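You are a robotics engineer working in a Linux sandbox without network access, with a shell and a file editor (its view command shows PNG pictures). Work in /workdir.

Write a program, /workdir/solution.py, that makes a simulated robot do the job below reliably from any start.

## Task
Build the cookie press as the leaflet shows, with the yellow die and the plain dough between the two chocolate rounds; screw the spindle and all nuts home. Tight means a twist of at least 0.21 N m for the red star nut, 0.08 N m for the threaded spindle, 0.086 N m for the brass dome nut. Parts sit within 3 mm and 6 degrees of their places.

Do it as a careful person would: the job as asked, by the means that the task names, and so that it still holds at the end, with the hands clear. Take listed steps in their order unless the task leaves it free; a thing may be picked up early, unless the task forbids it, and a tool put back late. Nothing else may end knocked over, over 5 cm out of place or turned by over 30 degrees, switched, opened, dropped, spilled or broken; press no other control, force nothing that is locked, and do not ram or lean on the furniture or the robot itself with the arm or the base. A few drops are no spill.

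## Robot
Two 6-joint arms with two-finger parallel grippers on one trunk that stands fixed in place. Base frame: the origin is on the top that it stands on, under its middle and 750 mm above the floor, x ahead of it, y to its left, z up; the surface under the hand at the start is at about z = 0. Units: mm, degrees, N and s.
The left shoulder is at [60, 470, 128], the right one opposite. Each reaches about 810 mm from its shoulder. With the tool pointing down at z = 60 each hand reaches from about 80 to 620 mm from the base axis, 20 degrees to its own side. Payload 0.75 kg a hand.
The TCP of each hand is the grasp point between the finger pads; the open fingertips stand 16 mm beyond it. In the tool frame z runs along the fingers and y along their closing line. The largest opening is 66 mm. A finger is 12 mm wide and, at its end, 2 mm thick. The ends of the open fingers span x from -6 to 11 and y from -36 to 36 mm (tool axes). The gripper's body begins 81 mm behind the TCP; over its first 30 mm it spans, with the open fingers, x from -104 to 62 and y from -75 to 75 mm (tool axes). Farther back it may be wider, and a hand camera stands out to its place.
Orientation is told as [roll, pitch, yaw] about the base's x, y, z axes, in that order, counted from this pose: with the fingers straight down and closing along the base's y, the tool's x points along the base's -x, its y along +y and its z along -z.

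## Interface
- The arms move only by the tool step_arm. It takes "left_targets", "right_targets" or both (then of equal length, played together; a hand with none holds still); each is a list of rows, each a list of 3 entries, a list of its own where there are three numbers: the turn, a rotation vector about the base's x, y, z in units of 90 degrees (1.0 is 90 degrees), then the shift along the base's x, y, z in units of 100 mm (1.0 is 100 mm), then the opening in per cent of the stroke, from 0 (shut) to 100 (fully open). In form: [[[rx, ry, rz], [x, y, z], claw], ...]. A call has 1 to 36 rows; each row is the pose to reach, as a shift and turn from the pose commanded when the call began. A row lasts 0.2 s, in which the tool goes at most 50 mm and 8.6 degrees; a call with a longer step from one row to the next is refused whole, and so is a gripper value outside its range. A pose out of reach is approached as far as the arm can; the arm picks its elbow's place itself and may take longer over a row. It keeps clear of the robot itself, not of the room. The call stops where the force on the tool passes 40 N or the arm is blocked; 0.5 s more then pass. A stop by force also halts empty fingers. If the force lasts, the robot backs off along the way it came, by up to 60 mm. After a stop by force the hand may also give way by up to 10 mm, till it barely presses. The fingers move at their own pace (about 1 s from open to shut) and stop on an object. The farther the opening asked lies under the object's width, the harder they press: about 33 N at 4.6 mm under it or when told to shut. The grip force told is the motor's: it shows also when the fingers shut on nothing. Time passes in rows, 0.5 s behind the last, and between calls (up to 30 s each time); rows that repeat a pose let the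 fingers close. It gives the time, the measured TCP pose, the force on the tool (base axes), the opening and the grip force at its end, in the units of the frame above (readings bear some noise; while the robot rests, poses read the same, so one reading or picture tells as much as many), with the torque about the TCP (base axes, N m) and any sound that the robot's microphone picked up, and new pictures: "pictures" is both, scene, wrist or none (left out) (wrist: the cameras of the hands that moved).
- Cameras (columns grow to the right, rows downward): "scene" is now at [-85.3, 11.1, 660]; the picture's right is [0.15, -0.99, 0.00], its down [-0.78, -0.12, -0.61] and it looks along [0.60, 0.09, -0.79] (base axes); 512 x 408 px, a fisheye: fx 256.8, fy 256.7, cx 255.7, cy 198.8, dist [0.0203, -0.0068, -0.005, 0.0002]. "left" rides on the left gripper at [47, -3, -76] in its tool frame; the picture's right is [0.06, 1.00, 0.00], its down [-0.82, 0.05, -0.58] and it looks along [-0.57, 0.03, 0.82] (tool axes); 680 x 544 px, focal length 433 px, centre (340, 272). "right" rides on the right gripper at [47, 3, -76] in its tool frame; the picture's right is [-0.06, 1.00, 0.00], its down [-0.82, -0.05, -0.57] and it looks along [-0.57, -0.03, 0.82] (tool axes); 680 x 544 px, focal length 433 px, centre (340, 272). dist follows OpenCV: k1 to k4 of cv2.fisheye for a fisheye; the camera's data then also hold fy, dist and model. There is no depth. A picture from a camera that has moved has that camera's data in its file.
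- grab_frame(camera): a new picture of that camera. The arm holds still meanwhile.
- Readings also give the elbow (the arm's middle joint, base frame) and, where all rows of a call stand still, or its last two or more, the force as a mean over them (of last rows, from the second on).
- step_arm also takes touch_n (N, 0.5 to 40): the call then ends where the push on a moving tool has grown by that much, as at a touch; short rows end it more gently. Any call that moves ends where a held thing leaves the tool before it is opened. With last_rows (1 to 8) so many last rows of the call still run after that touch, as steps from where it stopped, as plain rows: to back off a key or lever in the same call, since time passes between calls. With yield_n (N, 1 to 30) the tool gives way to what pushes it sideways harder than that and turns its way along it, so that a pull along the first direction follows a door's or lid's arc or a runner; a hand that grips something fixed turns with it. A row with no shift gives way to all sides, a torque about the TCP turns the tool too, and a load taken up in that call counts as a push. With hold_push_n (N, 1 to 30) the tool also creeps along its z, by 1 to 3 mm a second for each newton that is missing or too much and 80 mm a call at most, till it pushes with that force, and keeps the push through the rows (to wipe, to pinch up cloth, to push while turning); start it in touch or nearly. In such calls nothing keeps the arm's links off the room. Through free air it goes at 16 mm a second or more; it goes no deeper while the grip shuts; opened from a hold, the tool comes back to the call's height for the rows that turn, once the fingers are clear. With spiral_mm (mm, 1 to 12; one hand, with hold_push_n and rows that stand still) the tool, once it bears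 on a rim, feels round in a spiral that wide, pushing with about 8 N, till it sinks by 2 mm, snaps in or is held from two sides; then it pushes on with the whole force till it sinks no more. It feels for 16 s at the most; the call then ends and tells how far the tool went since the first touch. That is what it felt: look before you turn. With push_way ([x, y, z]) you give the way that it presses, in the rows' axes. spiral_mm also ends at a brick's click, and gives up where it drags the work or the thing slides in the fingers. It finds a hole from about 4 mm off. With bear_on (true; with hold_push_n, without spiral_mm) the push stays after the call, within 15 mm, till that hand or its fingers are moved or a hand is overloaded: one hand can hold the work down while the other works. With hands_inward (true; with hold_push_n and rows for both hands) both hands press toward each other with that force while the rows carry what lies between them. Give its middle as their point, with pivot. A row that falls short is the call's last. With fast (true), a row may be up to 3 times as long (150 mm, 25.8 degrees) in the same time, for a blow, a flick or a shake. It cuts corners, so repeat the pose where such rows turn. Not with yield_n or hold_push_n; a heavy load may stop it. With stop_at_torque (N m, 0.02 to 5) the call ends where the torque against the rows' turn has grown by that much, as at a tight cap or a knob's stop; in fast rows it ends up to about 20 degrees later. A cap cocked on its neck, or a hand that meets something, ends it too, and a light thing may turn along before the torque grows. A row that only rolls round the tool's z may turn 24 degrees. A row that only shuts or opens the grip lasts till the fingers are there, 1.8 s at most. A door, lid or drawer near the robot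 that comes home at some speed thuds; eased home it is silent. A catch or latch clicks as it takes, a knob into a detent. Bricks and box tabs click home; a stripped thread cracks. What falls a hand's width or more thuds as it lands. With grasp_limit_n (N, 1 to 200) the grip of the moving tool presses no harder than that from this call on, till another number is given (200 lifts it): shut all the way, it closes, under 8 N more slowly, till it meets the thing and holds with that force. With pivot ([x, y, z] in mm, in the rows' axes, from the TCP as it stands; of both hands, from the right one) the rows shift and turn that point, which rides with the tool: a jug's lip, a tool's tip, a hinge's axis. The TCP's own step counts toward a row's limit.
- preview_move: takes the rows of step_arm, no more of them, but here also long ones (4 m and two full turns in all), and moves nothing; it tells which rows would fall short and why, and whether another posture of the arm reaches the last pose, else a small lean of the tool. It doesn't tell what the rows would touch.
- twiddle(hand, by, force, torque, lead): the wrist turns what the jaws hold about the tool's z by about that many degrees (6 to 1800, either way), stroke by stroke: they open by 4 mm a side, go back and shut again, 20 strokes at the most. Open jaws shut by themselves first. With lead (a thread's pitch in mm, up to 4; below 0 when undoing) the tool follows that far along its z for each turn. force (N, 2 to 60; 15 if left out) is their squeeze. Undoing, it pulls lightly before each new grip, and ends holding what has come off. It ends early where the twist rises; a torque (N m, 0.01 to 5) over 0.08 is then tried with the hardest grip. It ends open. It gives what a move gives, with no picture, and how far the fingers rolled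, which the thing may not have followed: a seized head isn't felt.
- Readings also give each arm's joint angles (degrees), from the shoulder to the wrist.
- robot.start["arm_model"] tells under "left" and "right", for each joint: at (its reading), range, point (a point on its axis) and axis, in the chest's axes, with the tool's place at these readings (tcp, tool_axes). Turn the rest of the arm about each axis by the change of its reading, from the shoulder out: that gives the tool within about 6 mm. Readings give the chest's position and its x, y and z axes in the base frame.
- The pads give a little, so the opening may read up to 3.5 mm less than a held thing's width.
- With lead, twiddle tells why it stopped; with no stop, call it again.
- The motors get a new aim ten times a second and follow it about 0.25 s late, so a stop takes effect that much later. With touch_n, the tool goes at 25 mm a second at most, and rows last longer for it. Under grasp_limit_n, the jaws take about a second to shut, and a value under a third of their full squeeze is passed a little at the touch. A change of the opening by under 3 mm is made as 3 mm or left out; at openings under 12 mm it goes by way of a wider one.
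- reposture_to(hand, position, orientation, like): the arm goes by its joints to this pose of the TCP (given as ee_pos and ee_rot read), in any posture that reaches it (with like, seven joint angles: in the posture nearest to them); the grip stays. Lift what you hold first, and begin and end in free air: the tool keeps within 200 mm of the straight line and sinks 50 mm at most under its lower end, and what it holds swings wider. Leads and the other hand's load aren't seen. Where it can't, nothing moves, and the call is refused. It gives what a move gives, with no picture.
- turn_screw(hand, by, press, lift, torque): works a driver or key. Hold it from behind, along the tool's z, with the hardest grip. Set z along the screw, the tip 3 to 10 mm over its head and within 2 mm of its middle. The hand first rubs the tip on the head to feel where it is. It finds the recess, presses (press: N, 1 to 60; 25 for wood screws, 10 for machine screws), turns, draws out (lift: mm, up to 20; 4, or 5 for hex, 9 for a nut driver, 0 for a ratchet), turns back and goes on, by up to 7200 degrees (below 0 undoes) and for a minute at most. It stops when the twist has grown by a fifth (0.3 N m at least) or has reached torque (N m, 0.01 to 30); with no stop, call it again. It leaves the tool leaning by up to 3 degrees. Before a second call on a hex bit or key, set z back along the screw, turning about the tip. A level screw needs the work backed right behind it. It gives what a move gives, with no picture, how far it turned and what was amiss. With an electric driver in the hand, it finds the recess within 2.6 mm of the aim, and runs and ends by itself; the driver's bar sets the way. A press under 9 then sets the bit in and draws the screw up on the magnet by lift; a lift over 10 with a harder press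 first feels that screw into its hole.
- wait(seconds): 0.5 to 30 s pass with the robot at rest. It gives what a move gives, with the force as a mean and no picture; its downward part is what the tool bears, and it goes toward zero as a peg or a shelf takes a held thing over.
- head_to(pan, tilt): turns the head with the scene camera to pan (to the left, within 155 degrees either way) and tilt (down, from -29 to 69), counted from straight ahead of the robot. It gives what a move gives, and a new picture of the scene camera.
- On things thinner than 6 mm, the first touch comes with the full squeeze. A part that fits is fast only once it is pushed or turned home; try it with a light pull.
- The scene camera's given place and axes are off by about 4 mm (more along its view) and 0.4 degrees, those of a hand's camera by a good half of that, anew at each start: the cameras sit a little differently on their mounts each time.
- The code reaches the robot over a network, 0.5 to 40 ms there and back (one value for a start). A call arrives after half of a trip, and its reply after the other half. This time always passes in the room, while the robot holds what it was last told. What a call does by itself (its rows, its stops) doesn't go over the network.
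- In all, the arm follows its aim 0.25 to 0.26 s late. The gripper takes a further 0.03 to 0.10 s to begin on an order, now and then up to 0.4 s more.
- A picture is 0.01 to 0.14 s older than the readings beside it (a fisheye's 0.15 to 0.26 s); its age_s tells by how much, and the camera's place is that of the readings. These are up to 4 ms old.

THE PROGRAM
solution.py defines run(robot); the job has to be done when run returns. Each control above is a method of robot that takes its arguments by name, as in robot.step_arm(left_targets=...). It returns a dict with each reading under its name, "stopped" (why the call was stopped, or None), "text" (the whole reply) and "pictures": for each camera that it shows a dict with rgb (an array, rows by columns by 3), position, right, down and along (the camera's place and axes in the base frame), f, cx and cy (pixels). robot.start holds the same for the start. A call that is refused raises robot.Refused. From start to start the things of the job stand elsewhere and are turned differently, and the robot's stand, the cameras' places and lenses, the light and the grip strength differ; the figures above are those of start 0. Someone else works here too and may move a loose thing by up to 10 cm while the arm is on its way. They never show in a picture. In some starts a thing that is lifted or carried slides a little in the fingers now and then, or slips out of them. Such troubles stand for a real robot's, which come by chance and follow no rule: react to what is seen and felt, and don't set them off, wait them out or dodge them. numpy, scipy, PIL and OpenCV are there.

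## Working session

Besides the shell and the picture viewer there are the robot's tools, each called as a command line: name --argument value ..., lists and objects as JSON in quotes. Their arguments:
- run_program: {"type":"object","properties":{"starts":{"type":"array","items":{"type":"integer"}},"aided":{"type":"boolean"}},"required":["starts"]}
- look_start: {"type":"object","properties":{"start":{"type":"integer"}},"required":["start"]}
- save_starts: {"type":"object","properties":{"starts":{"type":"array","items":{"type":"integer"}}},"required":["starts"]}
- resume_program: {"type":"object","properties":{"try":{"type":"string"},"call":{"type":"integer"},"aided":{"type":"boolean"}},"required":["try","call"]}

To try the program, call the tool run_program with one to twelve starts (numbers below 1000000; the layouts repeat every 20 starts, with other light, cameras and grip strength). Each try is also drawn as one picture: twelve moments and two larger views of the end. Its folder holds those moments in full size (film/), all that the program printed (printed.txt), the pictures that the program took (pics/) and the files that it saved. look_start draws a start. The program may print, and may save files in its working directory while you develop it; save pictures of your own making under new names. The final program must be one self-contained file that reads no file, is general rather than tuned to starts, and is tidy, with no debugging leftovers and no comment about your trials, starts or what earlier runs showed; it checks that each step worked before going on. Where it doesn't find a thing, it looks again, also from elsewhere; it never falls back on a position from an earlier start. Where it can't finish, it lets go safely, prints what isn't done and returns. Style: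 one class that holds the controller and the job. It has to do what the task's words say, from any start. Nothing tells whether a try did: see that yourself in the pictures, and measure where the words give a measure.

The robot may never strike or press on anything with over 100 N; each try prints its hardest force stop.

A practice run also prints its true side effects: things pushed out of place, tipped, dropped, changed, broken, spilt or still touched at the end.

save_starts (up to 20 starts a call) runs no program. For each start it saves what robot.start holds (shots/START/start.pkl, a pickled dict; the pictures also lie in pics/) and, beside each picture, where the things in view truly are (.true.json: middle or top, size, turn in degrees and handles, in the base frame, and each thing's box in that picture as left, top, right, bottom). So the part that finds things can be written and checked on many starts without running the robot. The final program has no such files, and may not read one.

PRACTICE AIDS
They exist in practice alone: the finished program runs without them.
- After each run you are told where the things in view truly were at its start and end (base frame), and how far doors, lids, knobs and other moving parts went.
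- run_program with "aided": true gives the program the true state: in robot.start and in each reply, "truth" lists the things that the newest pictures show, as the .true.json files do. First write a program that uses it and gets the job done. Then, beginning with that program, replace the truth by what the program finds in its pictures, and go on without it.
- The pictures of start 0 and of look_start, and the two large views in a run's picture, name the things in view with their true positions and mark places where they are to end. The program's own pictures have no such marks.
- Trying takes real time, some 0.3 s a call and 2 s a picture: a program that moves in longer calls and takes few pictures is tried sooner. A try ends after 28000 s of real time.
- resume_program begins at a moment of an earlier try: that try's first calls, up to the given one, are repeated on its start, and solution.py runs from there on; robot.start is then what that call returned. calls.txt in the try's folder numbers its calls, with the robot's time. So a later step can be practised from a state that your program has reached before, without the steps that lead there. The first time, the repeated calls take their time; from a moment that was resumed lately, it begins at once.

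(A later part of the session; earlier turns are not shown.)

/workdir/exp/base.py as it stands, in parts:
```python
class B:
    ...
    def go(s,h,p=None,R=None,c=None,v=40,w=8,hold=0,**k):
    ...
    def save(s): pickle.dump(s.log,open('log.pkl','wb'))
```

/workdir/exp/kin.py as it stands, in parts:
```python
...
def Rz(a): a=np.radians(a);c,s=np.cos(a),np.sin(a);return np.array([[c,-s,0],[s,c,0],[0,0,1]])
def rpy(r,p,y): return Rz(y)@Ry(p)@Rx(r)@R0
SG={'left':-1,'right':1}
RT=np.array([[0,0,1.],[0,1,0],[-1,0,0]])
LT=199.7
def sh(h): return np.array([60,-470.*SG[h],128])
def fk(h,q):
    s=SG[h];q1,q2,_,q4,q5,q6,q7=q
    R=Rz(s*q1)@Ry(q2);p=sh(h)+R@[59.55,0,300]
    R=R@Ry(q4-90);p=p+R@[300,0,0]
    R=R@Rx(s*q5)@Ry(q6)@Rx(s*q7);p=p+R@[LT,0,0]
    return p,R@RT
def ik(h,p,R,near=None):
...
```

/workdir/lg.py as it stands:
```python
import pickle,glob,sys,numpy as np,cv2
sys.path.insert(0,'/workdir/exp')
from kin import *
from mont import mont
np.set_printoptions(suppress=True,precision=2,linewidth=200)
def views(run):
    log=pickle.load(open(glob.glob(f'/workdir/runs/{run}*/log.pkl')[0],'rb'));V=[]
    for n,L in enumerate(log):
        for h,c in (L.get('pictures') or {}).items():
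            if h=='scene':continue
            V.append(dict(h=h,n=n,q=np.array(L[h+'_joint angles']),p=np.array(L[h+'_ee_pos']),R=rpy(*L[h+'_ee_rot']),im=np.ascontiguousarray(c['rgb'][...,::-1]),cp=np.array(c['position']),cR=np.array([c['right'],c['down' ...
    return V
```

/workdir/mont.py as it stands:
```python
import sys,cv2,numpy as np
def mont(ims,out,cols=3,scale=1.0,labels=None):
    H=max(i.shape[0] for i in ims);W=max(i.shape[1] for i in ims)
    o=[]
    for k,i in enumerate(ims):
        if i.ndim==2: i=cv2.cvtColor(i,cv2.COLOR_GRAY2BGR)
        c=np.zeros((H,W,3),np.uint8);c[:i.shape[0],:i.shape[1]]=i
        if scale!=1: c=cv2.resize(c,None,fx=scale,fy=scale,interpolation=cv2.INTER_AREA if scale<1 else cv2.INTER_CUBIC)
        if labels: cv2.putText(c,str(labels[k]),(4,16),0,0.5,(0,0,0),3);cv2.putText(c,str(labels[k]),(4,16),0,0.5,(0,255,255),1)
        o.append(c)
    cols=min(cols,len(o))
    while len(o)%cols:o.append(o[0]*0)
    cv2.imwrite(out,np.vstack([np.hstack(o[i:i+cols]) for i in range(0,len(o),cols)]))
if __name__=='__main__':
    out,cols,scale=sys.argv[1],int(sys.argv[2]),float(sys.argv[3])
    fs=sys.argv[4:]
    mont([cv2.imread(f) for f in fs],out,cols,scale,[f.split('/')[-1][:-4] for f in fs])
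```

View /workdir/v/a.png

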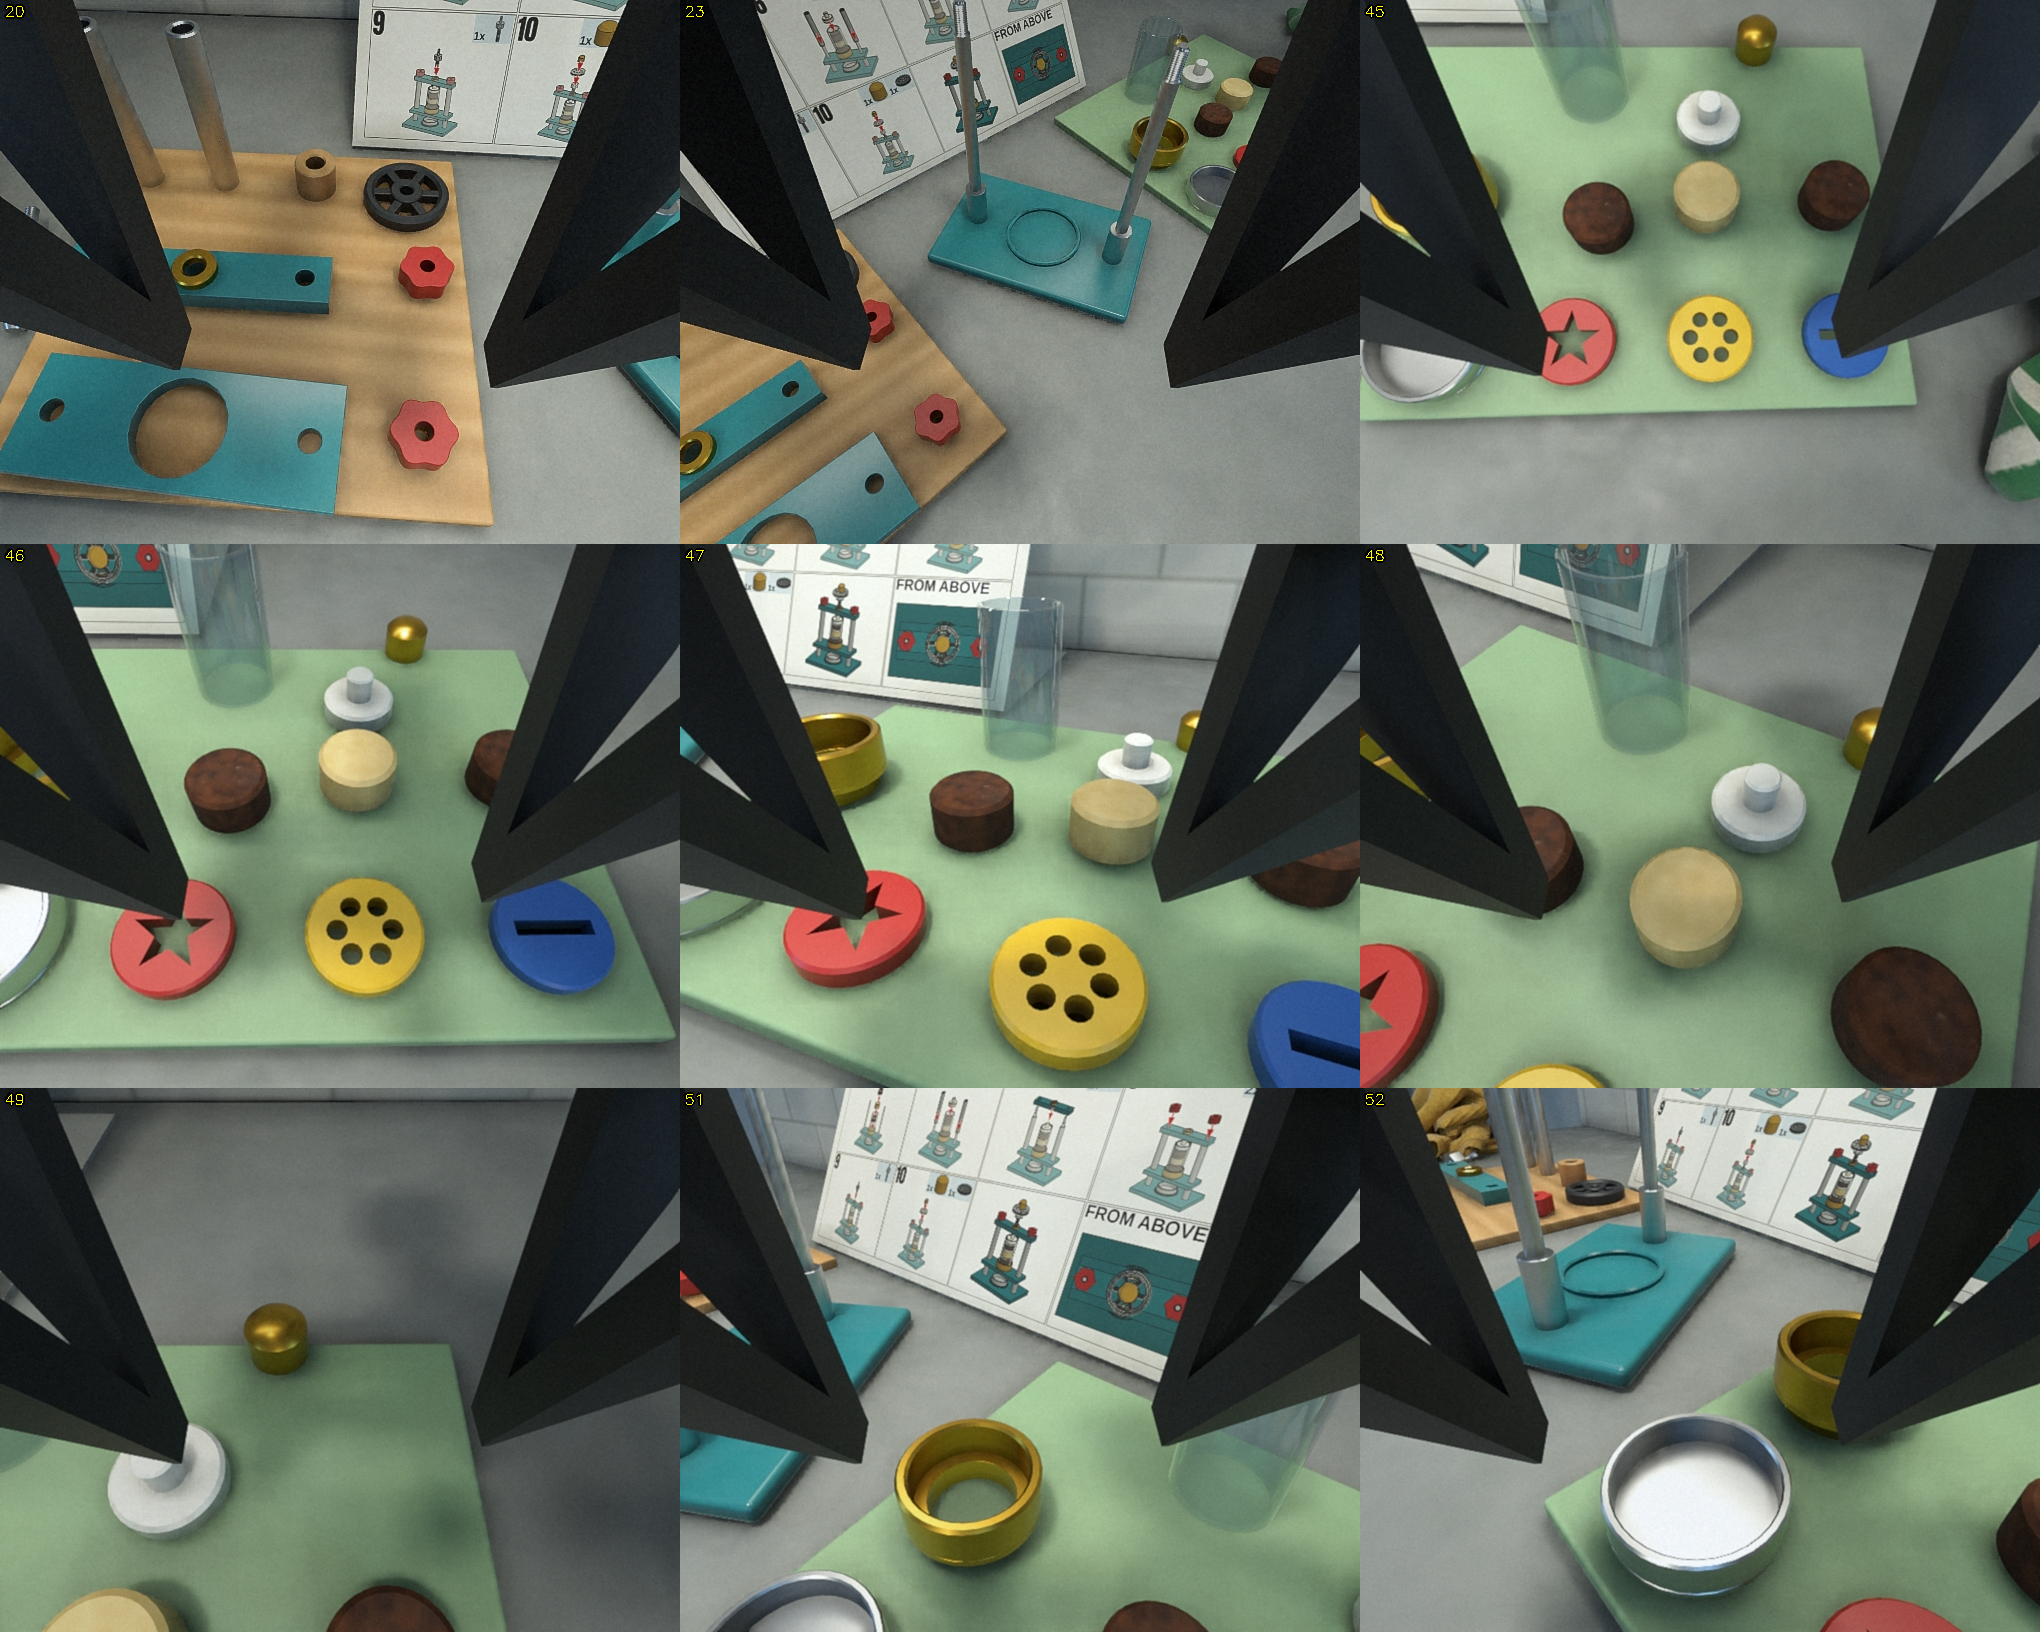

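```bash
cd /workdir; cat > ba1.py <<'EOF'
from ba0 import *
def chain(h,q6,dq):
    s=SG[h];a=np.array([s*q6[0],q6[1],q6[3]-90,s*q6[4],q6[5],s*q6[6]])+dq
    P=[];A=[];p=sh(h);R=np.eye(3)
    for k,(rot,ax,l) in enumerate(((Rz,2,[0,0,0]),(Ry,1,[59.55,0,300]),(Ry,1,[200,0,0]),(Rx,0,[100,0,0]),(Ry,1,[0,0,0]),(Rx,0,[LT,0,0]))):
        P.append(p);A.append(R[:,ax]);R=R@rot(a[k]);p=p+R@l
    return p,R@RT,np.array(P),np.array(A)
def grav(h,q):
    p,R,P,A=chain(h,q,0)
    ms=[(0.8,P[1]+(P[2]-P[1])*.7,1),(0.35,P[2]+(P[3]-P[2])*.5,2),(0.4,P[3]+(P[4]-P[3])*.5,3),(0.75,p-R[:,2]*115-R[:,0]*12,5)]
    t=np.zeros(6)
    for m,c,k in ms:
        for j in range(k+1): t[j]+=A[j]@np.cross(c-P[j],[0,0,-9.81*m])/1000
    return t
def skew(v):
    z=np.zeros(len(v));return np.stack([z,-v[:,2],v[:,1],v[:,2],z,-v[:,0],-v[:,1],v[:,0],z],1).reshape(-1,3,3)
def solve(V,ci,pi,uv,X,sd=0.3,it=25):
    nv=len(V);NP=22;hs=np.array([v['h']=='right' for v in V]).astype(int)
    M={h:np.median([np.r_[v['R'].T@(v['cp']-v['p']),Rot.from_matrix(v['R'].T@v['cR']).as_rotvec()] for v in V if v['h']==h],0) for h in SG}
    G=[grav(v['h'],v['q']) for v in V]
    sig=np.r_[np.tile(np.r_[[2.]*6,[.01,.3,.5,3,3,3],[2]*3,[.3]*3,5,3,3,.02],2),np.tile(np.ones(6)*sd,nv)]
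    x=np.zeros(len(sig));X=X.copy()
    for k in range(it):
        r=np.zeros((len(ci),2));JX=np.zeros((len(ci),2,3));Jc=np.zeros((len(ci),2,NP+6));cols=np.zeros((len(ci),NP+6),int)
        for i,v in enumerate(V):
            a=x[hs[i]*NP:][:NP];d=x[2*NP+6*i:][:6];m=ci==i
            p,R,P,A=chain(v['h'],v['q'],a[:6]+a[6:12]*G[i]+d)
            cp=p+R@(M[v['h']][:3]+a[12:15]);cR=R@Rot.from_rotvec(a[15:18],degrees=True).as_matrix()@Rot.from_rotvec(M[v['h']][3:]).as_matrix()
            v['tp'],v['tR'],v['tcp'],v['tcR'],v['d'],v['intr']=p,R,cp,cR,d,a[18:]
            Y=(X[pi[m]]-cp)@cR;n=Y[:,:2]/Y[:,2:];f=F+a[18];r2=(n**2).sum(1,keepdims=True)
            r[m]=f*n*(1+a[21]*r2)+C+a[19:21]-uv[m]
            D=np.zeros((m.sum(),2,3));D[:,0,0]=D[:,1,1]=f/Y[:,2];D[:,:,2]=-f*n/Y[:,2:];D=D@cR.T;JX[m]=D
            Jq=np.stack([-np.einsum('nij,nj->ni',D,np.cross(A[j],X[pi[m]]-P[j])) for j in range(6)],2)*np.pi/180
            Jc[m]=np.concatenate([Jq,Jq*G[i],-D@R,D@skew(X[pi[m]]-cp)@R*np.pi/180,n[:,:,None],np.tile(np.eye(2),(m.sum(),1,1)),(f*n*r2)[:,:,None],Jq],2)
            cols[m]=np.r_[hs[i]*NP+np.arange(NP),2*NP+6*i+np.arange(6)]
        e=np.linalg.norm(r,axis=1);s=max(0.6,20*0.6**k);w=1/np.sqrt(1+(e/s)**2)/max(.5,s/3)
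        N=len(ci);rows=np.arange(2*N).reshape(N,2,1)
        cc=np.concatenate([cols,len(x)+3*pi[:,None]+np.arange(3)],1)[:,None,:];JJ=np.concatenate([Jc,JX],2)*w[:,None,None]
        J=sp.csr_matrix((JJ.ravel(),(np.broadcast_to(rows,JJ.shape).ravel(),np.broadcast_to(cc,JJ.shape).ravel())),shape=(2*N,len(x)+X.size))
        H=(J.T@J+sp.diags(np.r_[1/sig**2,np.full(X.size,1e-3)])).tocsc();g=J.T@(r*w[:,None]).ravel();g[:len(x)]+=x/sig**2
        dx=-spl.spsolve(H,g);x+=dx[:len(x)];X+=dx[len(x):].reshape(-1,3)
    print('median err',np.median(e))
    for h in(0,1):
        a=x[h*NP:][:NP];print('off',a[:6],'sag',a[6:12],'mount',a[12:18],'intr',a[18:21],round(a[21],4))
    return x,X,e
if __name__=='__main__':
    V=views('004')[:64];ci,pi,uv,X=pickle.load(open('/tmp/tr.pkl','rb'))
    x,X,e=solve(V,ci,pi,uv,X)
    for h in SG:
        S=[v for i,v in enumerate(V) if v['h']==h and (e[ci==i]<1).sum()>50]
        print(h,'dev std',np.std([v['d'] for v in S],0))
        for v in S[::1]: print(v['n'],v['p'].round(),'dev',v['d'],'dp',(v['tp']-v['p']).round(1),'dR',Rot.from_matrix(v['tR']@v['R'].T).as_rotvec(degrees=True).round(1))
    pickle.dump((V,X),open('/tmp/ba004.pkl','wb'))
EOF
time python3 ba1.py
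```

```text
median err 0.22071761758344838
off [ 0.59  0.2   0.05 -1.15  0.94  0.31] sag [ 0.   -0.01 -0.04 -0.32 -0.31  0.24] mount [-3.8  -0.69  1.58  0.05 -0.16  0.03] intr [ 0.68 -0.84  0.49] 0.0
off [ 0.53  0.37  0.19 -0.95 -0.16 -1.31] sag [ 0.   -0.02 -0.09 -0.22  0.21  0.48] mount [-0.9  -0.77  1.02  0.28 -0.02 -0.02] intr [0.56 0.1  0.51] 0.0004
left dev std [0.04 0.05 0.05 0.06 0.08 0.06]
0 [392. 359. 268.] dev [ 0.03 -0.05  0.02 -0.04  0.06  0.03] dp [-2.7  0.7 -0.5] dR [-0.8  1.4  0.1]
2 [422. 341. 288.] dev [ 0.07 -0.01  0.02  0.01  0.03  0.08] dp [-2.1  1.  -1.4] dR [-0.6  1.3  0.1]
3 [491. 193. 284.] dev [ 0.   -0.02 -0.02 -0.01  0.08 -0.03] dp [-1.1  2.7 -2.6] dR [-0.2  1.4  0.2]
4 [510.  91. 269.] dev [-0.01  0.08 -0.07 -0.07 -0.   -0.03] dp [ 0.1  3.4 -3. ] dR [-0.1  1.4  0.1]
5 [500.  23. 262.] dev [-0.03  0.04  0.05  0.11 -0.05 -0.14] dp [ 0.7  3.3 -3.3] dR [0.2 1.3 0.1]
6 [542. 200. 238.] dev [ 0.04 -0.   -0.02 -0.05 -0.   -0.02] dp [-1.   3.3 -2.5] dR [-0.3  1.4  0.2]
7 [547. 206. 160.] dev [ 0.    0.04  0.06  0.09 -0.1  -0.02] dp [-0.7  3.7 -2.9] dR [-0.3  1.3  0.6]
8 [537. 199. 256.] dev [-0.02 -0.01 -0.    0.03  0.01 -0.04] dp [-0.9  3.1 -2.6] dR [-0.3  1.4  0.2]
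9 [425. 337. 286.] dev [ 0.05  0.03 -0.04  0.04 -0.03  0.04] dp [-2.2  1.1 -1.5] dR [-0.6  1.3  0.2]
10 [399. 400. 203.] dev [ 0.04 -0.03  0.    0.03  0.02  0.02] dp [-2.7  0.4 -0.6] dR [-0.9  1.2  0.4]
11 [398. 400. 202.] dev [-0.03  0.03 -0.06  0.01  0.02 -0.08] dp [-2.9 -0.3 -0.2] dR [-0.9  1.3  0.3]
12 [395. 401. 200.] dev [ 0.04  0.06 -0.11 -0.04  0.18  0.07] dp [-2.4 -0.4 -0.1] dR [-1.   1.3  0.3]
14 [400. 401. 199.] dev [ 0.   -0.02  0.    0.04 -0.03 -0.03] dp [-2.6 -0.1 -0.3] dR [-0.9  1.2  0.4]
19 [298. 302. 161.] dev [ 0.01  0.06  0.03 -0.01 -0.18  0.04] dp [-2.3  1.1 -0.8] dR [-0.4  1.4  0.5]
20 [298. 304. 104.] dev [-0.03  0.06 -0.14 -0.04  0.04  0.03] dp [-1.6  1.9 -1.2] dR [-0.   1.3  0.9]
22 [248. 250. 249.] dev [-0.02 -0.08 -0.02 -0.08 -0.02  0.01] dp [-2.9  1.2  0.2] dR [-0.   1.6  0.2]
23 [201. 101. 246.] dev [ 0.01 -0.06  0.02 -0.05 -0.06  0.04] dp [-0.7  2.6 -0.2] dR [0.5 1.5 0.1]
24 [202.   2. 236.] dev [ 0.01 -0.02  0.02 -0.1   0.05 -0.07] dp [ 0.   3.  -0.8] dR [ 0.6  1.4 -0.1]
27 [198.   2. 147.] dev [ 0.02 -0.09 -0.01 -0.14  0.11  0.06] dp [-0.2  3.4 -0.1] dR [0.7 1.5 0.3]
30 [250. 401. 204.] dev [-0.13  0.07 -0.1   0.06 -0.08 -0.01] dp [-1.4 -2.4  1.6] dR [-1.1  0.8 -0. ]
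31 [247. 402. 250.] dev [-0.01  0.01 -0.1  -0.01  0.01 -0.09] dp [-2.7 -1.5  0.1] dR [-0.8  1.4  0.1]
right dev std [0.05 0.06 0.06 0.07 0.06 0.08]
0 [350. -41. 221.] dev [ 0.05  0.05  0.01 -0.02  0.02 -0.1 ] dp [-1.   1.7 -1.8] dR [-0.5 -0.6  1.6]
1 [ 300. -250.  226.] dev [ 0.04  0.06 -0.12  0.09  0.03  0.04] dp [ 1.3  1.3 -1. ] dR [-0.7 -0.6  1.8]
32 [ 445. -149.  220.] dev [-0.02 -0.03 -0.03  0.04  0.03 -0.  ] dp [ 0.   2.1 -0.8] dR [-1.1 -0.8  1.8]
33 [530. -63. 228.] dev [ 0.05 -0.04  0.    0.07  0.01 -0.03] dp [-1.2  2.6 -1. ] dR [-1.3 -0.8  1.5]
34 [530. -62. 145.] dev [-0.02  0.06 -0.    0.09  0.02 -0.09] dp [-1.3  3.1 -0.8] dR [-1.3 -0.9  1.7]
35 [ 449. -148.  216.] dev [ 0.05 -0.06 -0.02  0.06  0.07  0.05] dp [-0.2  2.1 -0.6] dR [-1.1 -0.8  1.8]
36 [ 381. -199.  181.] dev [-0.01  0.02 -0.    0.   -0.02 -0.01] dp [ 0.3  1.5 -1.3] dR [-0.7 -0.6  2. ]
37 [ 378. -202.  182.] dev [-0.03 -0.   -0.05  0.    0.08 -0.06] dp [ 0.4  1.2 -0.9] dR [-0.7 -0.6  2. ]
38 [ 376. -203.  184.] dev [ 0.02 -0.09  0.02  0.05 -0.03 -0.1 ] dp [ 0.6  1.1 -1. ] dR [-0.7 -0.6  2. ]
40 [ 380. -200.  179.] dev [-0.03 -0.07 -0.01  0.03  0.05 -0.03] dp [ 0.3  1.  -1.3] dR [-0.7 -0.5  2. ]
43 [ 379. -200.  180.] dev [ 0.07  0.04 -0.05  0.06  0.02  0.15] dp [ 0.5  1.6 -1.3] dR [-0.7 -0.6  1.9]
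46 [ 298. -204.   74.] dev [-0.03  0.02 -0.03 -0.1  -0.02  0.2 ] dp [ 0.1  2.1 -0.3] dR [-0.9 -0.8  2.2]
50 [ 367. -113.  115.] dev [ 0.    0.03  0.04  0.   -0.11 -0.09] dp [-0.2  1.8 -1.2] dR [-0.9 -0.9  2.2]
51 [298. -85.  79.] dev [-0.06  0.04 -0.02 -0.1  -0.04 -0.01] dp [-0.5  1.5 -1.3] dR [-0.8 -1.1  2.2]
53 [ 247. -253.  251.] dev [ 0.01 -0.08  0.02  0.01 -0.07  0.05] dp [ 1.2  0.8 -1. ] dR [-0.6 -0.6  1.8]
54 [ 199. -104.  253.] dev [ 0.09 -0.1   0.2  -0.14 -0.12 -0.03] dp [-0.2  1.2 -1.8] dR [-0.4 -0.9  1.8]
55 [201.  -2. 243.] dev [ 0.07  0.    0.   -0.06  0.11 -0.08] dp [-1.   1.4 -1.7] dR [-0.3 -0.9  1.7]
56 [200.  -1. 146.] dev [-0.02  0.12 -0.   -0.09  0.02 -0.  ] dp [-0.7  1.3 -1.9] dR [-0.4 -0.9  1.9]
57 [201.  -4.  98.] dev [-0.12  0.04  0.01 -0.03 -0.03 -0.02] dp [-0.5  1.7 -1.6] dR [-0.7 -1.2  2.2]
60 [ 250. -300.  207.] dev [ 0.01  0.11 -0.14  0.14  0.09  0.02] dp [ 1.2  0.3 -0.8] dR [-0.7 -0.7  1.8]
real	1m2.208s
user	1m0.803s
sys	0m1.584s
```

```bash
cd /workdir
cat exp/kin.py exp/base.py > solution.py; cat >> solution.py <<'EOF'
import io,contextlib
def run(robot):
    b=B(robot)
    base=[t for t in robot.start['truth'] if 'base' in t['name']][0]
    with contextlib.redirect_stdout(io.StringIO()):
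        b.go('right',[250,-300,250],rpy(0,0,0))
        b.go('left',[250,300,250],rpy(0,0,0))
        for h,p,y in(('left',[150,60,240],-40),('right',[250,-250,150],40)):
            b.go(h,p,rpy(0,0,y))
            for _ in range(3): b.go(h)
            q0=ik(h,p,rpy(0,0,y))
            seq=np.r_[np.arange(0.25,2.1,.25),np.arange(1.75,-2.1,-.25),np.arange(-1.75,1.1,.25)]
            for d in seq:
                b.go(h,*fk(h,q0+d*np.array([1,1,0,-1,1,1,1])))
            b.go(h,p,rpy(0,0,y))
            for d in np.r_[np.arange(-3,-31,-3),np.arange(-27,1,3)]: b.go(h,np.array(p)+[0,0,d])
            b.go(h,hold=25);b.go(h,hold=25)
    print('n',len(b.log))
    b.go('right',[250,-300,250],rpy(0,0,0))
    c=np.array(base['centre']);u=Rz(base['yaw'])[:,0]*62
    post=min((c+u,c-u),key=lambda p:np.linalg.norm(p-sh('left')))
    b.go('left',[250,300,270],rpy(0,-20,-45))
    d=post-sh('left');yaw=np.degrees(np.arctan2(d[1],d[0]));R=rpy(0,-60,yaw)
    post[2]=75
    b.go('left',post-Rz(yaw)[:,0]*60+[0,0,120],R,pictures='wrist')
    b.go('left',post-Rz(yaw)[:,0]*50,R,pictures='wrist')
    b.go('left',post,R,v=10,pictures='wrist',touch_n=15)
    b.go('left',c=0,pictures='wrist')
    for k in range(6):
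        L=b.go('left',b.p['left']+[-20,0,0],v=8);print([t for t in L['truth'] if 'base' in t['name']])
    L=b.go('left',pictures='both');print([t for t in L['truth'] if 'base' in t['name']])
    for k in range(6):
        L=b.go('left',b.p['left']+[0,0,5],v=8)
    L=b.go('left',pictures='both');print([t for t in L['truth'] if 'base' in t['name']])
    b.go('left',b.p['left']+[0,0,-30],v=4)
    b.go('left',c=100)
    b.go('left',b.p['left']-Rz(yaw)[:,0]*60,pictures='both')
    b.save()
EOF
```

```text
(no output)
```

run_program --starts '[1,3,19]' --aided true

```text
start 1: the program ran to its end; ended at 145 s after 151 calls; force stops 0; side effects: none; picture: runs/005_start1/film.png
truly, at the start (base frame, mm): cookie press base middle [418.0, 47.0, 101.0], turned -101.0 degrees; drip dish middle [317.0, -117.0, 18.0], turned -90.0 degrees; cradle plate middle [307.0, 366.0, 15.0], turned 85.0 degrees; brass die cup middle [468.0, -196.0, 25.0], turned 168.0 degrees; yellow flower die middle [317.0, -261.0, 15.0], turned -90.0 degrees; clear press barrel middle [473.0, -117.0, 50.0], turned -90.0 degrees; chocolate dough round middle [395.0, -189.0, 21.0], turned -90.0 degrees; plain dough round middle [376.0, -258.0, 21.0], turned 110.0 degrees; chocolate dough round middle [395.0, -333.0, 21.0], turned -90.0 degrees; white piston middle [473.0, -261.0, 23.0], turned -90.0 degrees; spacer tube middle [480.0, 400.0, 65.0], turned -90.0 degrees; spacer tube middle [480.0, 345.0, 65.0], turned -90.0 degrees; press bridge middle [393.0, 342.0, 20.0], turned -90.0 degrees; black hand grip middle [419.0, 484.0, 6.0], turned 83.0 degrees; red star nut middle [329.0, 219.0, 19.0], turned 54.0 degrees; red star nut middle [442.0, 365.0, 19.0], turned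 -87.0 degrees
truly, at the end (base frame, mm): cookie press base middle [417.0, 48.0, 101.0], turned -100.0 degrees; drip dish middle [317.0, -117.0, 18.0], turned -90.0 degrees; cradle plate middle [307.0, 366.0, 15.0], turned 85.0 degrees; brass die cup middle [468.0, -196.0, 25.0], turned 168.0 degrees; yellow flower die middle [317.0, -261.0, 15.0], turned -90.0 degrees; clear press barrel middle [473.0, -117.0, 50.0], turned -90.0 degrees; chocolate dough round middle [395.0, -189.0, 21.0], turned -90.0 degrees; plain dough round middle [376.0, -258.0, 21.0], turned 110.0 degrees; chocolate dough round middle [395.0, -333.0, 21.0], turned -90.0 degrees; white piston middle [473.0, -261.0, 23.0], turned -90.0 degrees; spacer tube middle [480.0, 400.0, 65.0], turned -90.0 degrees; press bridge middle [393.0, 342.0, 20.0], turned -90.0 degrees; black hand grip middle [419.0, 484.0, 6.0], turned 83.0 degrees; threaded spindle middle [382.0, 225.0, 23.0], turned 115.0 degrees; brass dome nut middle [452.0, -341.0, 21.0], turned 154.0 degrees; blue bar die middle [317.0, -333.0, 15.0], turned -90.0 degrees
8] w 0.0 25.4 None 134.6
[{'name': 'cookie press base', 'centre': [417.0, 48.0, 101.0], 'size': [180.0, 115.0, 202.0], 'yaw': -100.0, 'tilt': 0, 'foot_top_z': [0.0, 202.0]}]
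left cmd [305.9 114.1 178.9] [ -2.  -58.9 -42.4] got [307.8, 113.4, 178.7] [-1.2, -59.0, -43.1] F [4.1, -4.8, -0.2] q [62.0, -9.5, 0.0, 129.9, -83.1, 15.0, 92.8] w 0.0 25.6 None 135.3
[{'name': 'cookie press base', 'centre': [417.0, 48.0, 101.0], 'size': [180.0, 115.0, 202.0], 'yaw': -100.0, 'tilt': 0, 'foot_top_z': [0.0, 202.0]}]
left cmd [305.9 114.1 183.9] [ -2.  -58.9 -42.4] got [306.8, 115.2, 178.0] [-1.3, -58.3, -42.8] F [0.6, -0.5, -2.9] q [62.0, -9.8, 0.0, 129.9, -79.3, 15.2, 89.2] w 0.0 26.0 None 136.1
left cmd [305.9 114.1 188.9] [ -2.  -58.9 -42.4] got [305.8, 115.4, 181.8] [-1.2, -57.9, -43.2] F [0.7, -1.0, -3.2] q [62.0, -10.3, 0.0, 129.4, -74.2, 15.3, 83.8] w 0.0 25.9 None 136.8
left cmd [305.9 114.1 193.9] [ -2.  -58.9 -42.4] got [306.1, 115.0, 187.2] [-1.2, -57.9, -43.1] F [1.2, 0.3, -2.3] q [62.0, -10.7, 0.0, 128.7, -70.4, 15.7, 79.9] w 0.0 25.6 None 137.5
left cmd [305.9 114.1 198.9] [ -2.  -58.9 -42.4] got [305.5, 114.6, 192.8] [-1.3, -58.0, -43.2] F [0.0, -0.8, -4.0] q [62.1, -11.3, 0.0, 128.1, -66.7, 16.0, 76.0] w 0.0 25.9 None 138.2
left cmd [305.9 114.1 203.9] [ -2.  -58.9 -42.4] got [305.6, 114.9, 197.7] [-1.3, -57.9, -43.1] F [0.1, -0.5, -3.3] q [62.1, -11.8, 0.0, 127.5, -63.1, 16.5, 72.4] w 0.0 25.8 None 138.9
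left cmd [305.9 114.1 208.9] [ -2.  -58.9 -42.4] got [305.6, 114.0, 201.8] [-1.3, -57.9, -43.3] F [0.7, 0.7, -4.1] q [62.1, -12.1, 0.0, 126.8, -60.1, 16.9, 69.1] w 0.0 25.7 None 139.7
left cmd [305.9 114.1 208.9] [ -2.  -58.9 -42.4] got [305.6, 113.9, 202.1] [-1.4, -57.9, -43.2] F [0.7, -1.0, -3.9] q [62.1, -12.1, 0.0, 126.8, -60.0, 16.9, 69.1] w 0.0 26.0 None 140.4
[{'name': 'cookie press base', 'centre': [417.0, 48.0, 101.0], 'size': [180.0, 115.0, 202.0], 'yaw': -100.0, 'tilt': 0, 'foot_top_z': [0.0, 202.0]}]
left cmd [305.9 114.1 178.9] [ -2.  -58.9 -42.4] got [306.8, 114.0, 185.6] [-2.2, -59.6, -42.3] F [1.0, -0.8, 3.1] q [62.0, -10.4, 0.0, 129.8, -81.7, 14.9, 91.5] w 0.0 25.9 None 142.5
left cmd [305.9 114.1 178.9] [ -2.  -58.9 -42.4] got [307.3, 114.8, 183.3] [-2.1, -59.4, -42.0] F [0.0, 1.0, 0.2] q [62.0, -10.2, 0.0, 130.0, -82.0, 15.2, 92.1] w 66.0 0.0 None 144.1
left cmd [263.  156.1 178.9] [ -2.  -58.9 -42.4] got [267.0, 153.8, 183.1] [-2.3, -59.2, -42.0] F [3.4, -4.4, -1.0] q [66.5, -20.6, 0.0, 139.3, -78.3, 19.1, 90.6] w 66.0 0.0 None 145.0

start 3: the program ran to its end; ended at 146 s after 151 calls; force stops 0; side effects: none; picture: runs/005_start3/film.png
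truly, at the start (base frame, mm): cookie press base middle [395.0, 88.0, 101.0], turned 94.0 degrees; drip dish middle [267.0, -67.0, 18.0], turned -90.0 degrees; cradle plate middle [245.0, 389.0, 15.0], turned -85.0 degrees; brass die cup middle [345.0, -67.0, 25.0], turned -90.0 degrees; yellow flower die middle [267.0, -211.0, 15.0], turned -90.0 degrees; clear press barrel middle [421.0, -119.0, 50.0], turned 112.0 degrees; chocolate dough round middle [345.0, -139.0, 21.0], turned -90.0 degrees; plain dough round middle [362.0, -226.0, 21.0], turned 25.0 degrees; chocolate dough round middle [345.0, -283.0, 21.0], turned -90.0 degrees; white piston middle [454.0, -207.0, 23.0], turned -69.0 degrees; spacer tube middle [405.0, 460.0, 65.0], turned -85.0 degrees; spacer tube middle [409.0, 405.0, 65.0], turned -85.0 degrees; press bridge middle [323.0, 395.0, 20.0], turned -85.0 degrees; black hand grip middle [410.0, 277.0, 16.0], turned -85.0 degrees; red star nut middle [250.0, 260.0, 19.0], turned -85.0 degrees; red star nut middle [312.0, 265.0, 19.0], turned -85.0 degrees
truly, at the end (base frame, mm): cookie press base middle [395.0, 89.0, 101.0], turned 95.0 degrees; drip dish middle [267.0, -67.0, 18.0], turned -90.0 degrees; cradle plate middle [245.0, 389.0, 15.0], turned -85.0 degrees; brass die cup middle [345.0, -67.0, 25.0], turned -90.0 degrees; yellow flower die middle [267.0, -211.0, 15.0], turned -90.0 degrees; clear press barrel middle [421.0, -119.0, 50.0], turned 112.0 degrees; chocolate dough round middle [345.0, -139.0, 21.0], turned -90.0 degrees; plain dough round middle [362.0, -226.0, 21.0], turned 25.0 degrees; chocolate dough round middle [345.0, -283.0, 21.0], turned -90.0 degrees; white piston middle [454.0, -207.0, 23.0], turned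 -69.0 degrees; spacer tube middle [405.0, 460.0, 65.0], turned -85.0 degrees; press bridge middle [323.0, 395.0, 20.0], turned -85.0 degrees; black hand grip middle [410.0, 277.0, 16.0], turned -85.0 degrees; red star nut middle [312.0, 265.0, 19.0], turned -85.0 degrees; brass dome nut middle [423.0, -283.0, 21.0], turned -90.0 degrees; blue bar die middle [267.0, -283.0, 15.0], turned -90.0 degrees
18.6 None 135.2
[{'name': 'cookie press base', 'centre': [395.0, 89.0, 101.0], 'size': [180.0, 115.0, 202.0], 'yaw': 95.0, 'tilt': 0, 'foot_top_z': [0.0, 202.0]}]
left cmd [266.6 158.6 183.5] [  0.3 -60.  -44.2] got [268.7, 157.8, 184.0] [1.0, -60.0, -44.8] F [4.2, -4.7, 0.2] q [66.7, -21.0, 0.0, 140.1, 98.5, -20.0, -87.7] w 0.0 19.0 None 135.9
[{'name': 'cookie press base', 'centre': [395.0, 89.0, 101.0], 'size': [180.0, 115.0, 202.0], 'yaw': 95.0, 'tilt': 0, 'foot_top_z': [0.0, 202.0]}]
left cmd [266.6 158.6 188.5] [  0.3 -60.  -44.2] got [267.4, 159.9, 184.3] [0.5, -59.5, -43.9] F [2.1, -2.0, -2.8] q [66.8, -21.6, 0.0, 140.1, 101.3, -20.4, -90.0] w 0.0 19.0 None 136.7
left cmd [266.6 158.6 193.5] [  0.3 -60.  -44.2] got [266.4, 160.6, 187.6] [0.8, -59.3, -44.5] F [0.5, -1.0, -4.5] q [66.8, -22.2, 0.0, 139.7, 104.6, -20.5, -93.7] w 0.0 19.2 None 137.4
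left cmd [266.6 158.6 198.5] [  0.3 -60.  -44.2] got [266.3, 160.4, 192.7] [0.8, -59.3, -44.5] F [1.2, -0.5, -4.2] q [66.8, -22.7, 0.0, 139.0, 107.6, -20.7, -96.9] w 0.0 19.2 None 138.1
left cmd [266.6 158.6 203.5] [  0.3 -60.  -44.2] got [266.3, 160.2, 197.3] [0.7, -59.3, -44.5] F [1.7, -0.9, -3.9] q [66.8, -23.1, 0.0, 138.4, 110.3, -21.1, -99.8] w 0.0 18.9 None 138.8
left cmd [266.6 158.6 208.5] [  0.3 -60.  -44.2] got [267.0, 160.7, 201.5] [0.7, -59.3, -44.2] F [1.2, 0.3, -3.7] q [66.8, -23.6, 0.0, 137.8, 112.6, -21.7, -102.1] w 0.0 18.6 None 139.5
left cmd [266.6 158.6 213.5] [  0.3 -60.  -44.2] got [266.8, 160.0, 207.3] [0.8, -59.3, -44.3] F [1.4, -0.3, -4.5] q [66.8, -24.0, 0.0, 136.9, 115.5, -22.1, -105.3] w 0.0 19.1 None 140.2
left cmd [266.6 158.6 213.5] [  0.3 -60.  -44.2] got [266.9, 160.0, 207.5] [0.6, -59.3, -44.2] F [0.6, 0.3, -3.7] q [66.8, -24.0, 0.0, 136.9, 115.6, -22.2, -105.3] w 0.0 19.6 None 141.0
[{'name': 'cookie press base', 'centre': [395.0, 89.0, 101.0], 'size': [180.0, 115.0, 202.0], 'yaw': 95.0, 'tilt': 0, 'foot_top_z': [0.0, 202.0]}]
left cmd [266.6 158.6 183.5] [  0.3 -60.  -44.2] got [267.4, 158.7, 188.0] [0.1, -60.7, -44.0] F [-0.4, -0.1, 2.8] q [66.8, -21.8, 0.0, 140.2, 98.3, -20.1, -87.2] w 0.0 18.6 None 143.1
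left cmd [266.6 158.6 183.5] [  0.3 -60.  -44.2] got [267.3, 158.8, 187.6] [0.2, -60.6, -44.1] F [-0.2, -0.2, 1.4] q [66.8, -21.8, 0.0, 140.3, 98.3, -20.1, -87.2] w 65.9 0.2 None 144.6
left cmd [223.5 200.3 183.5] [  0.3 -60.  -44.2] got [225.3, 199.9, 186.3] [0.1, -60.2, -43.9] F [0.8, -4.0, -0.4] q [75.0, -33.8, 0.0, 148.4, 107.7, -28.2, -93.2] w 65.9 0.0 None 145.5

start 19: the program crashed; ended at 131 s after 137 calls; force stops 0; side effects: pr base is still touched; picture: runs/005_start19/film.png
truly, at the start (base frame, mm): cookie press base middle [361.0, 47.0, 101.0], turned -91.0 degrees; drip dish middle [293.0, -96.0, 18.0], turned -77.0 degrees; cradle plate middle [315.0, 342.0, 15.0], turned -90.0 degrees; brass die cup middle [399.0, -98.0, 25.0], turned -93.0 degrees; yellow flower die middle [317.0, -261.0, 15.0], turned -90.0 degrees; clear press barrel middle [482.0, -184.0, 50.0], turned 13.0 degrees; chocolate dough round middle [376.0, -188.0, 21.0], turned 108.0 degrees; plain dough round middle [395.0, -261.0, 21.0], turned -90.0 degrees; chocolate dough round middle [395.0, -333.0, 21.0], turned -90.0 degrees; white piston middle [504.0, -278.0, 23.0], turned 135.0 degrees; spacer tube middle [480.0, 400.0, 65.0], turned -90.0 degrees; spacer tube middle [480.0, 345.0, 65.0], turned -90.0 degrees; press bridge middle [393.0, 342.0, 20.0], turned -90.0 degrees; black hand grip middle [302.0, 199.0, 16.0], turned -107.0 degrees; red star nut middle [438.0, 335.0, 19.0], turned 82.0 degrees; red star nut middle [478.0, 197.0, 19.0], turned 24.0 degrees
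truly, at the end (base frame, mm): cookie press base middle [337.0, 48.0, 109.0], turned -88.0 degrees; drip dish middle [293.0, -96.0, 18.0], turned -77.0 degrees; cradle plate middle [315.0, 342.0, 15.0], turned -90.0 degrees; brass die cup middle [399.0, -98.0, 25.0], turned -93.0 degrees; yellow flower die middle [317.0, -261.0, 15.0], turned -90.0 degrees; clear press barrel middle [482.0, -184.0, 50.0], turned 13.0 degrees; chocolate dough round middle [376.0, -188.0, 21.0], turned 108.0 degrees; plain dough round middle [395.0, -261.0, 21.0], turned -90.0 degrees; chocolate dough round middle [395.0, -333.0, 21.0], turned -90.0 degrees; white piston middle [504.0, -278.0, 23.0], turned 135.0 degrees; spacer tube middle [480.0, 400.0, 65.0], turned -90.0 degrees; spacer tube middle [480.0, 345.0, 65.0], turned -90.0 degrees; black hand grip middle [302.0, 199.0, 16.0], turned -107.0 degrees; brass dome nut middle [439.0, -262.0, 21.0], turned -91.0 degrees; blue bar die middle [317.0, -333.0, 15.0], turned -90.0 degrees; red star die middle [317.0, -189.0, 15.0], turned -90.0 degrees
[  0.  -60.  -50.1] got [320.3, 153.0, 189.6] [-1.5, -60.3, -49.2] F [0.6, -0.1, 3.1] q [50.4, -16.2, 0.0, 134.9, 22.9, 1.2, -22.3] w 66.0 0.2 None 123.8
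   ## left hand out of reach, approached as far as the arm can : row 1 (row 1: the arm can't take that pose from this posture; short by 19.0 mm and 0.0 degrees)
left cmd [362.1 109.   75. ] [  0.  -60.  -50.1] got [351.5, 119.7, 182.2] [-0.4, -59.3, -50.2] F [-4.1, 4.2, -1.0] q [50.0, -6.8, 0.0, 126.5, 31.2, 1.2, -31.3] w 66.0 0.0 None 126.3
left cmd [362.1 109.   75. ] [  0.  -60.  -50.1] got [366.6, 130.0, 185.2] [-2.0, -60.0, -45.8] F [1.7, 6.1, 2.0] q [47.8, -6.8, 0.0, 126.3, 31.7, 0.7, -30.8] w 10.4 32.8 None 127.9
left cmd [342.1 109.   75. ] [  0.  -60.  -50.1] got [366.1, 129.4, 185.6] [-2.2, -60.0, -45.7] F [4.1, 3.7, 2.6] q [47.9, -6.8, 0.0, 126.3, 31.3, 0.6, -30.2] w 10.4 33.2 None 128.6
   ## left hand out of reach, approached as far as the arm can : row 1 (row 1: the arm can't take that pose from this posture; short by 4.0 mm and 0.0 degrees)
[{'name': 'cookie press base', 'centre': [360.0, 47.0, 101.0], 'size': [180.0, 115.0, 202.0], 'yaw': -90.0, 'tilt': 0, 'foot_top_z': [0.0, 202.0]}]
left cmd [322.1 109.   75. ] [  0.  -60.  -50.1] got [353.7, 131.5, 187.2] [-2.3, -61.3, -45.6] F [9.8, 0.4, 3.8] q [49.6, -8.7, 0.0, 128.8, 41.0, -1.9, -39.0] w 10.1 33.0 None 130.1
[{'name': 'cookie press base', 'centre': [353.0, 48.0, 104.0], 'size': [180.0, 115.0, 202.0], 'yaw': -88.0, 'tilt': 3, 'foot_top_z': [0.0, 208.0]}]
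left cmd [302.1 109.   75. ] [  0.  -60.  -50.1] got [326.0, 123.7, 193.7] [0.1, -61.4, -48.6] F [7.0, -0.4, 2.8] q [55.2, -11.4, 0.0, 130.2, 89.8, -6.0, -86.7] w 9.6 32.8 None 131.3
[{'name': 'cookie press base', 'centre': [337.0, 48.0, 109.0], 'size': [180.0, 115.0, 202.0], 'yaw': -88.0, 'tilt': 11, 'foot_top_z': [-1.0, 220.0]}]
UNREACHABLE left [282.0820492 108.9905571  75.       ] 1 3 [ 61.41618614   5.55751843   0.         139.51817549  22.5529416
 -26.3533658  -14.68711912]
Traceback (most recent call last):
  File "solution.py", line 102, in run
    L=b.go('left',b.p['left']+[-20,0,0],v=8);print([t for t in L['truth'] if 'base' in t['name']])
                                                               ~^^^^^^^^^
TypeError: 'NoneType' object is not subscriptable
```

```bash
cd /workdir; ls -la --time-style=full-iso runs/*/printed.txt
```

```text
-rw-r--r-- 1 agent agent 12715 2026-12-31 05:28:24.704337399 +0000 runs/003_start0/printed.txt
-rw-r--r-- 1 agent agent 13347 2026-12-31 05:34:08.584351903 +0000 runs/004_start0/printed.txt
-rw-r--r-- 1 agent agent  5649 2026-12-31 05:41:53.724371522 +0000 runs/005_start1/printed.txt
-rw-r--r-- 1 agent agent  3060 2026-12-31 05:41:28.077071282 +0000 runs/005_start19/printed.txt
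-rw-r--r-- 1 agent agent  5658 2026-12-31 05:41:54.172371541 +0000 runs/005_start3/printed.txt
```

```bash
cd /workdir; cat > plot.py <<'EOF'
import numpy as np,cv2
COL=[(200,0,0),(0,150,0),(0,0,220),(200,0,200),(0,160,200),(120,120,0),(0,0,0)]
def plot(series,title='',W=330,H=260):
    im=np.full((H,W,3),255,np.uint8)
    xs=np.concatenate([np.asarray(s[0],float) for s in series]);ys=np.concatenate([np.asarray(s[1],float) for s in series])
    x0,x1,y0,y1=xs.min(),xs.max()+1e-9,ys.min(),ys.max()+1e-9
    f=lambda x,y:np.c_[40+(np.asarray(x)-x0)/(x1-x0)*(W-50),H-20-(np.asarray(y)-y0)/(y1-y0)*(H-40)].astype(np.int32)
    for t in np.linspace(y0,y1,5):
        p=f([x0,x1],[t,t]);cv2.line(im,p[0],p[1],(225,225,225));cv2.putText(im,'%.3g'%t,(0,p[0][1]+4),0,.35,(0,0,0))
    for t in np.linspace(x0,x1,5):
        p=f([t,t],[y0,y1]);cv2.line(im,p[0],p[1],(225,225,225));cv2.putText(im,'%.3g'%t,(p[0][0]-12,H-5),0,.35,(0,0,0))
    for k,(x,y) in enumerate(series):
        p=f(x,y);cv2.polylines(im,[p],False,COL[k%7],1,cv2.LINE_AA)
        for a in p:cv2.circle(im,a,1,COL[k%7],-1)
    cv2.putText(im,title,(45,12),0,.45,(0,0,0));return im
EOF
python3 -c "
from lg import *;from plot import plot
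ims=[]
Ls=[pickle.load(open(f'runs/005_start{s}/log.pkl','rb')) for s in(1,3)]
for h,a in(('left',6),('right',68)):
    D=[]
    for log in Ls:
        S=log[a:a+37]
        qc=np.array([ik(h,*L['cmd'][1:]) for L in S]);qm=np.array([L[h+'_joint angles'] for L in S]);D.append((qc-qc[0],qm-qc[0]))
    for j in(0,1,3,4,5,6): ims.append(plot([(c[:,j],m[:,j]) for c,m in D],f'{h} q{j+1}'))
for h,a in(('left',43),('right',105)):
    for j in range(3):
        ims.append(plot([(range(22),[L[h+'_ee_pos'][j]-L['cmd'][1][j] for L in log[a:a+22]]) for log in Ls],f'{h} err {j}'))
mont(ims,'v/a.png',6)
"; head -c 1800 runs/005_start3/printed.txt | cut -c1-260 | tail -n +4
```

```text
left cmd [347.6 191.6 195. ] [  0.  -60.  -44.1] got [347.0, 192.7, 198.2] [-0.6, -60.0, -44.3] F [0.8, -0.4, 2.8] q [43.3, -19.3, 0.0, 135.5, 19.9, 4.1, -20.4] w 65.9 0.1 None 121.5
left cmd [354.8 184.6  75. ] [  0.  -60.  -44.1] got [347.1, 191.5, 185.9] [-0.4, -59.8, -44.1] F [1.1, 0.7, 1.8] q [43.8, -17.8, 0.0, 136.8, 28.6, 1.4, -28.8] w 65.9 0.0 None 122.7
   ## left hand out of reach, approached as far as the arm can : row 1 (row 1: the arm can't take that pose from this posture; short by 18.0 mm and 0.0 degrees)
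left cmd [390.7 149.8  75. ] [  0.  -60.  -44.1] got [381.6, 160.6, 179.8] [-0.5, -59.0, -43.8] F [-4.1, 2.9, 0.1] q [43.6, -8.3, 0.0, 128.5, 37.8, 1.1, -38.0] w 65.9 0.0 None 125.3
left cmd [390.7 149.8  75. ] [  0.  -60.  -44.1] got [383.7, 161.3, 180.8] [-0.5, -59.4, -43.3] F [-2.0, 4.8, 1.8] q [43.5, -8.2, 0.0, 128.4, 38.2, 0.6, -38.2] w 9.9 23.9 None 127.0
left cmd [370.7 149.8  75. ] [  0.  -60.  -44.1] got [373.0, 160.7, 183.5] [1.1, -60.6, -45.2] F [12.2, -9.2, -0.4] q [45.1, -9.8, 0.0, 130.4, 44.8, -1.6, -44.9] w 9.9 23.8 None 128.8
[{'name': 'cookie press base', 'centre': [389.0, 88.0, 104.0], 'size': [180.0, 115.0, 202.0], 'yaw': 94.0, 'tilt': 4, 'foot_top_z': [0.0, 209.0]}]
left cmd [350.7 149.8  75. ] [  0.  -60.  -44.1] got [346.6, 158.6, 183.5] [0.3, -60.0, -44.2] F [-0.9, 0.9, 0.5] q [49.8, -12.9, 0.0, 133.0, 91.2, -5.2, -88.4] w 0.0 19.1 stopped in row 3 (left hand): the held thing left the tool; 
```

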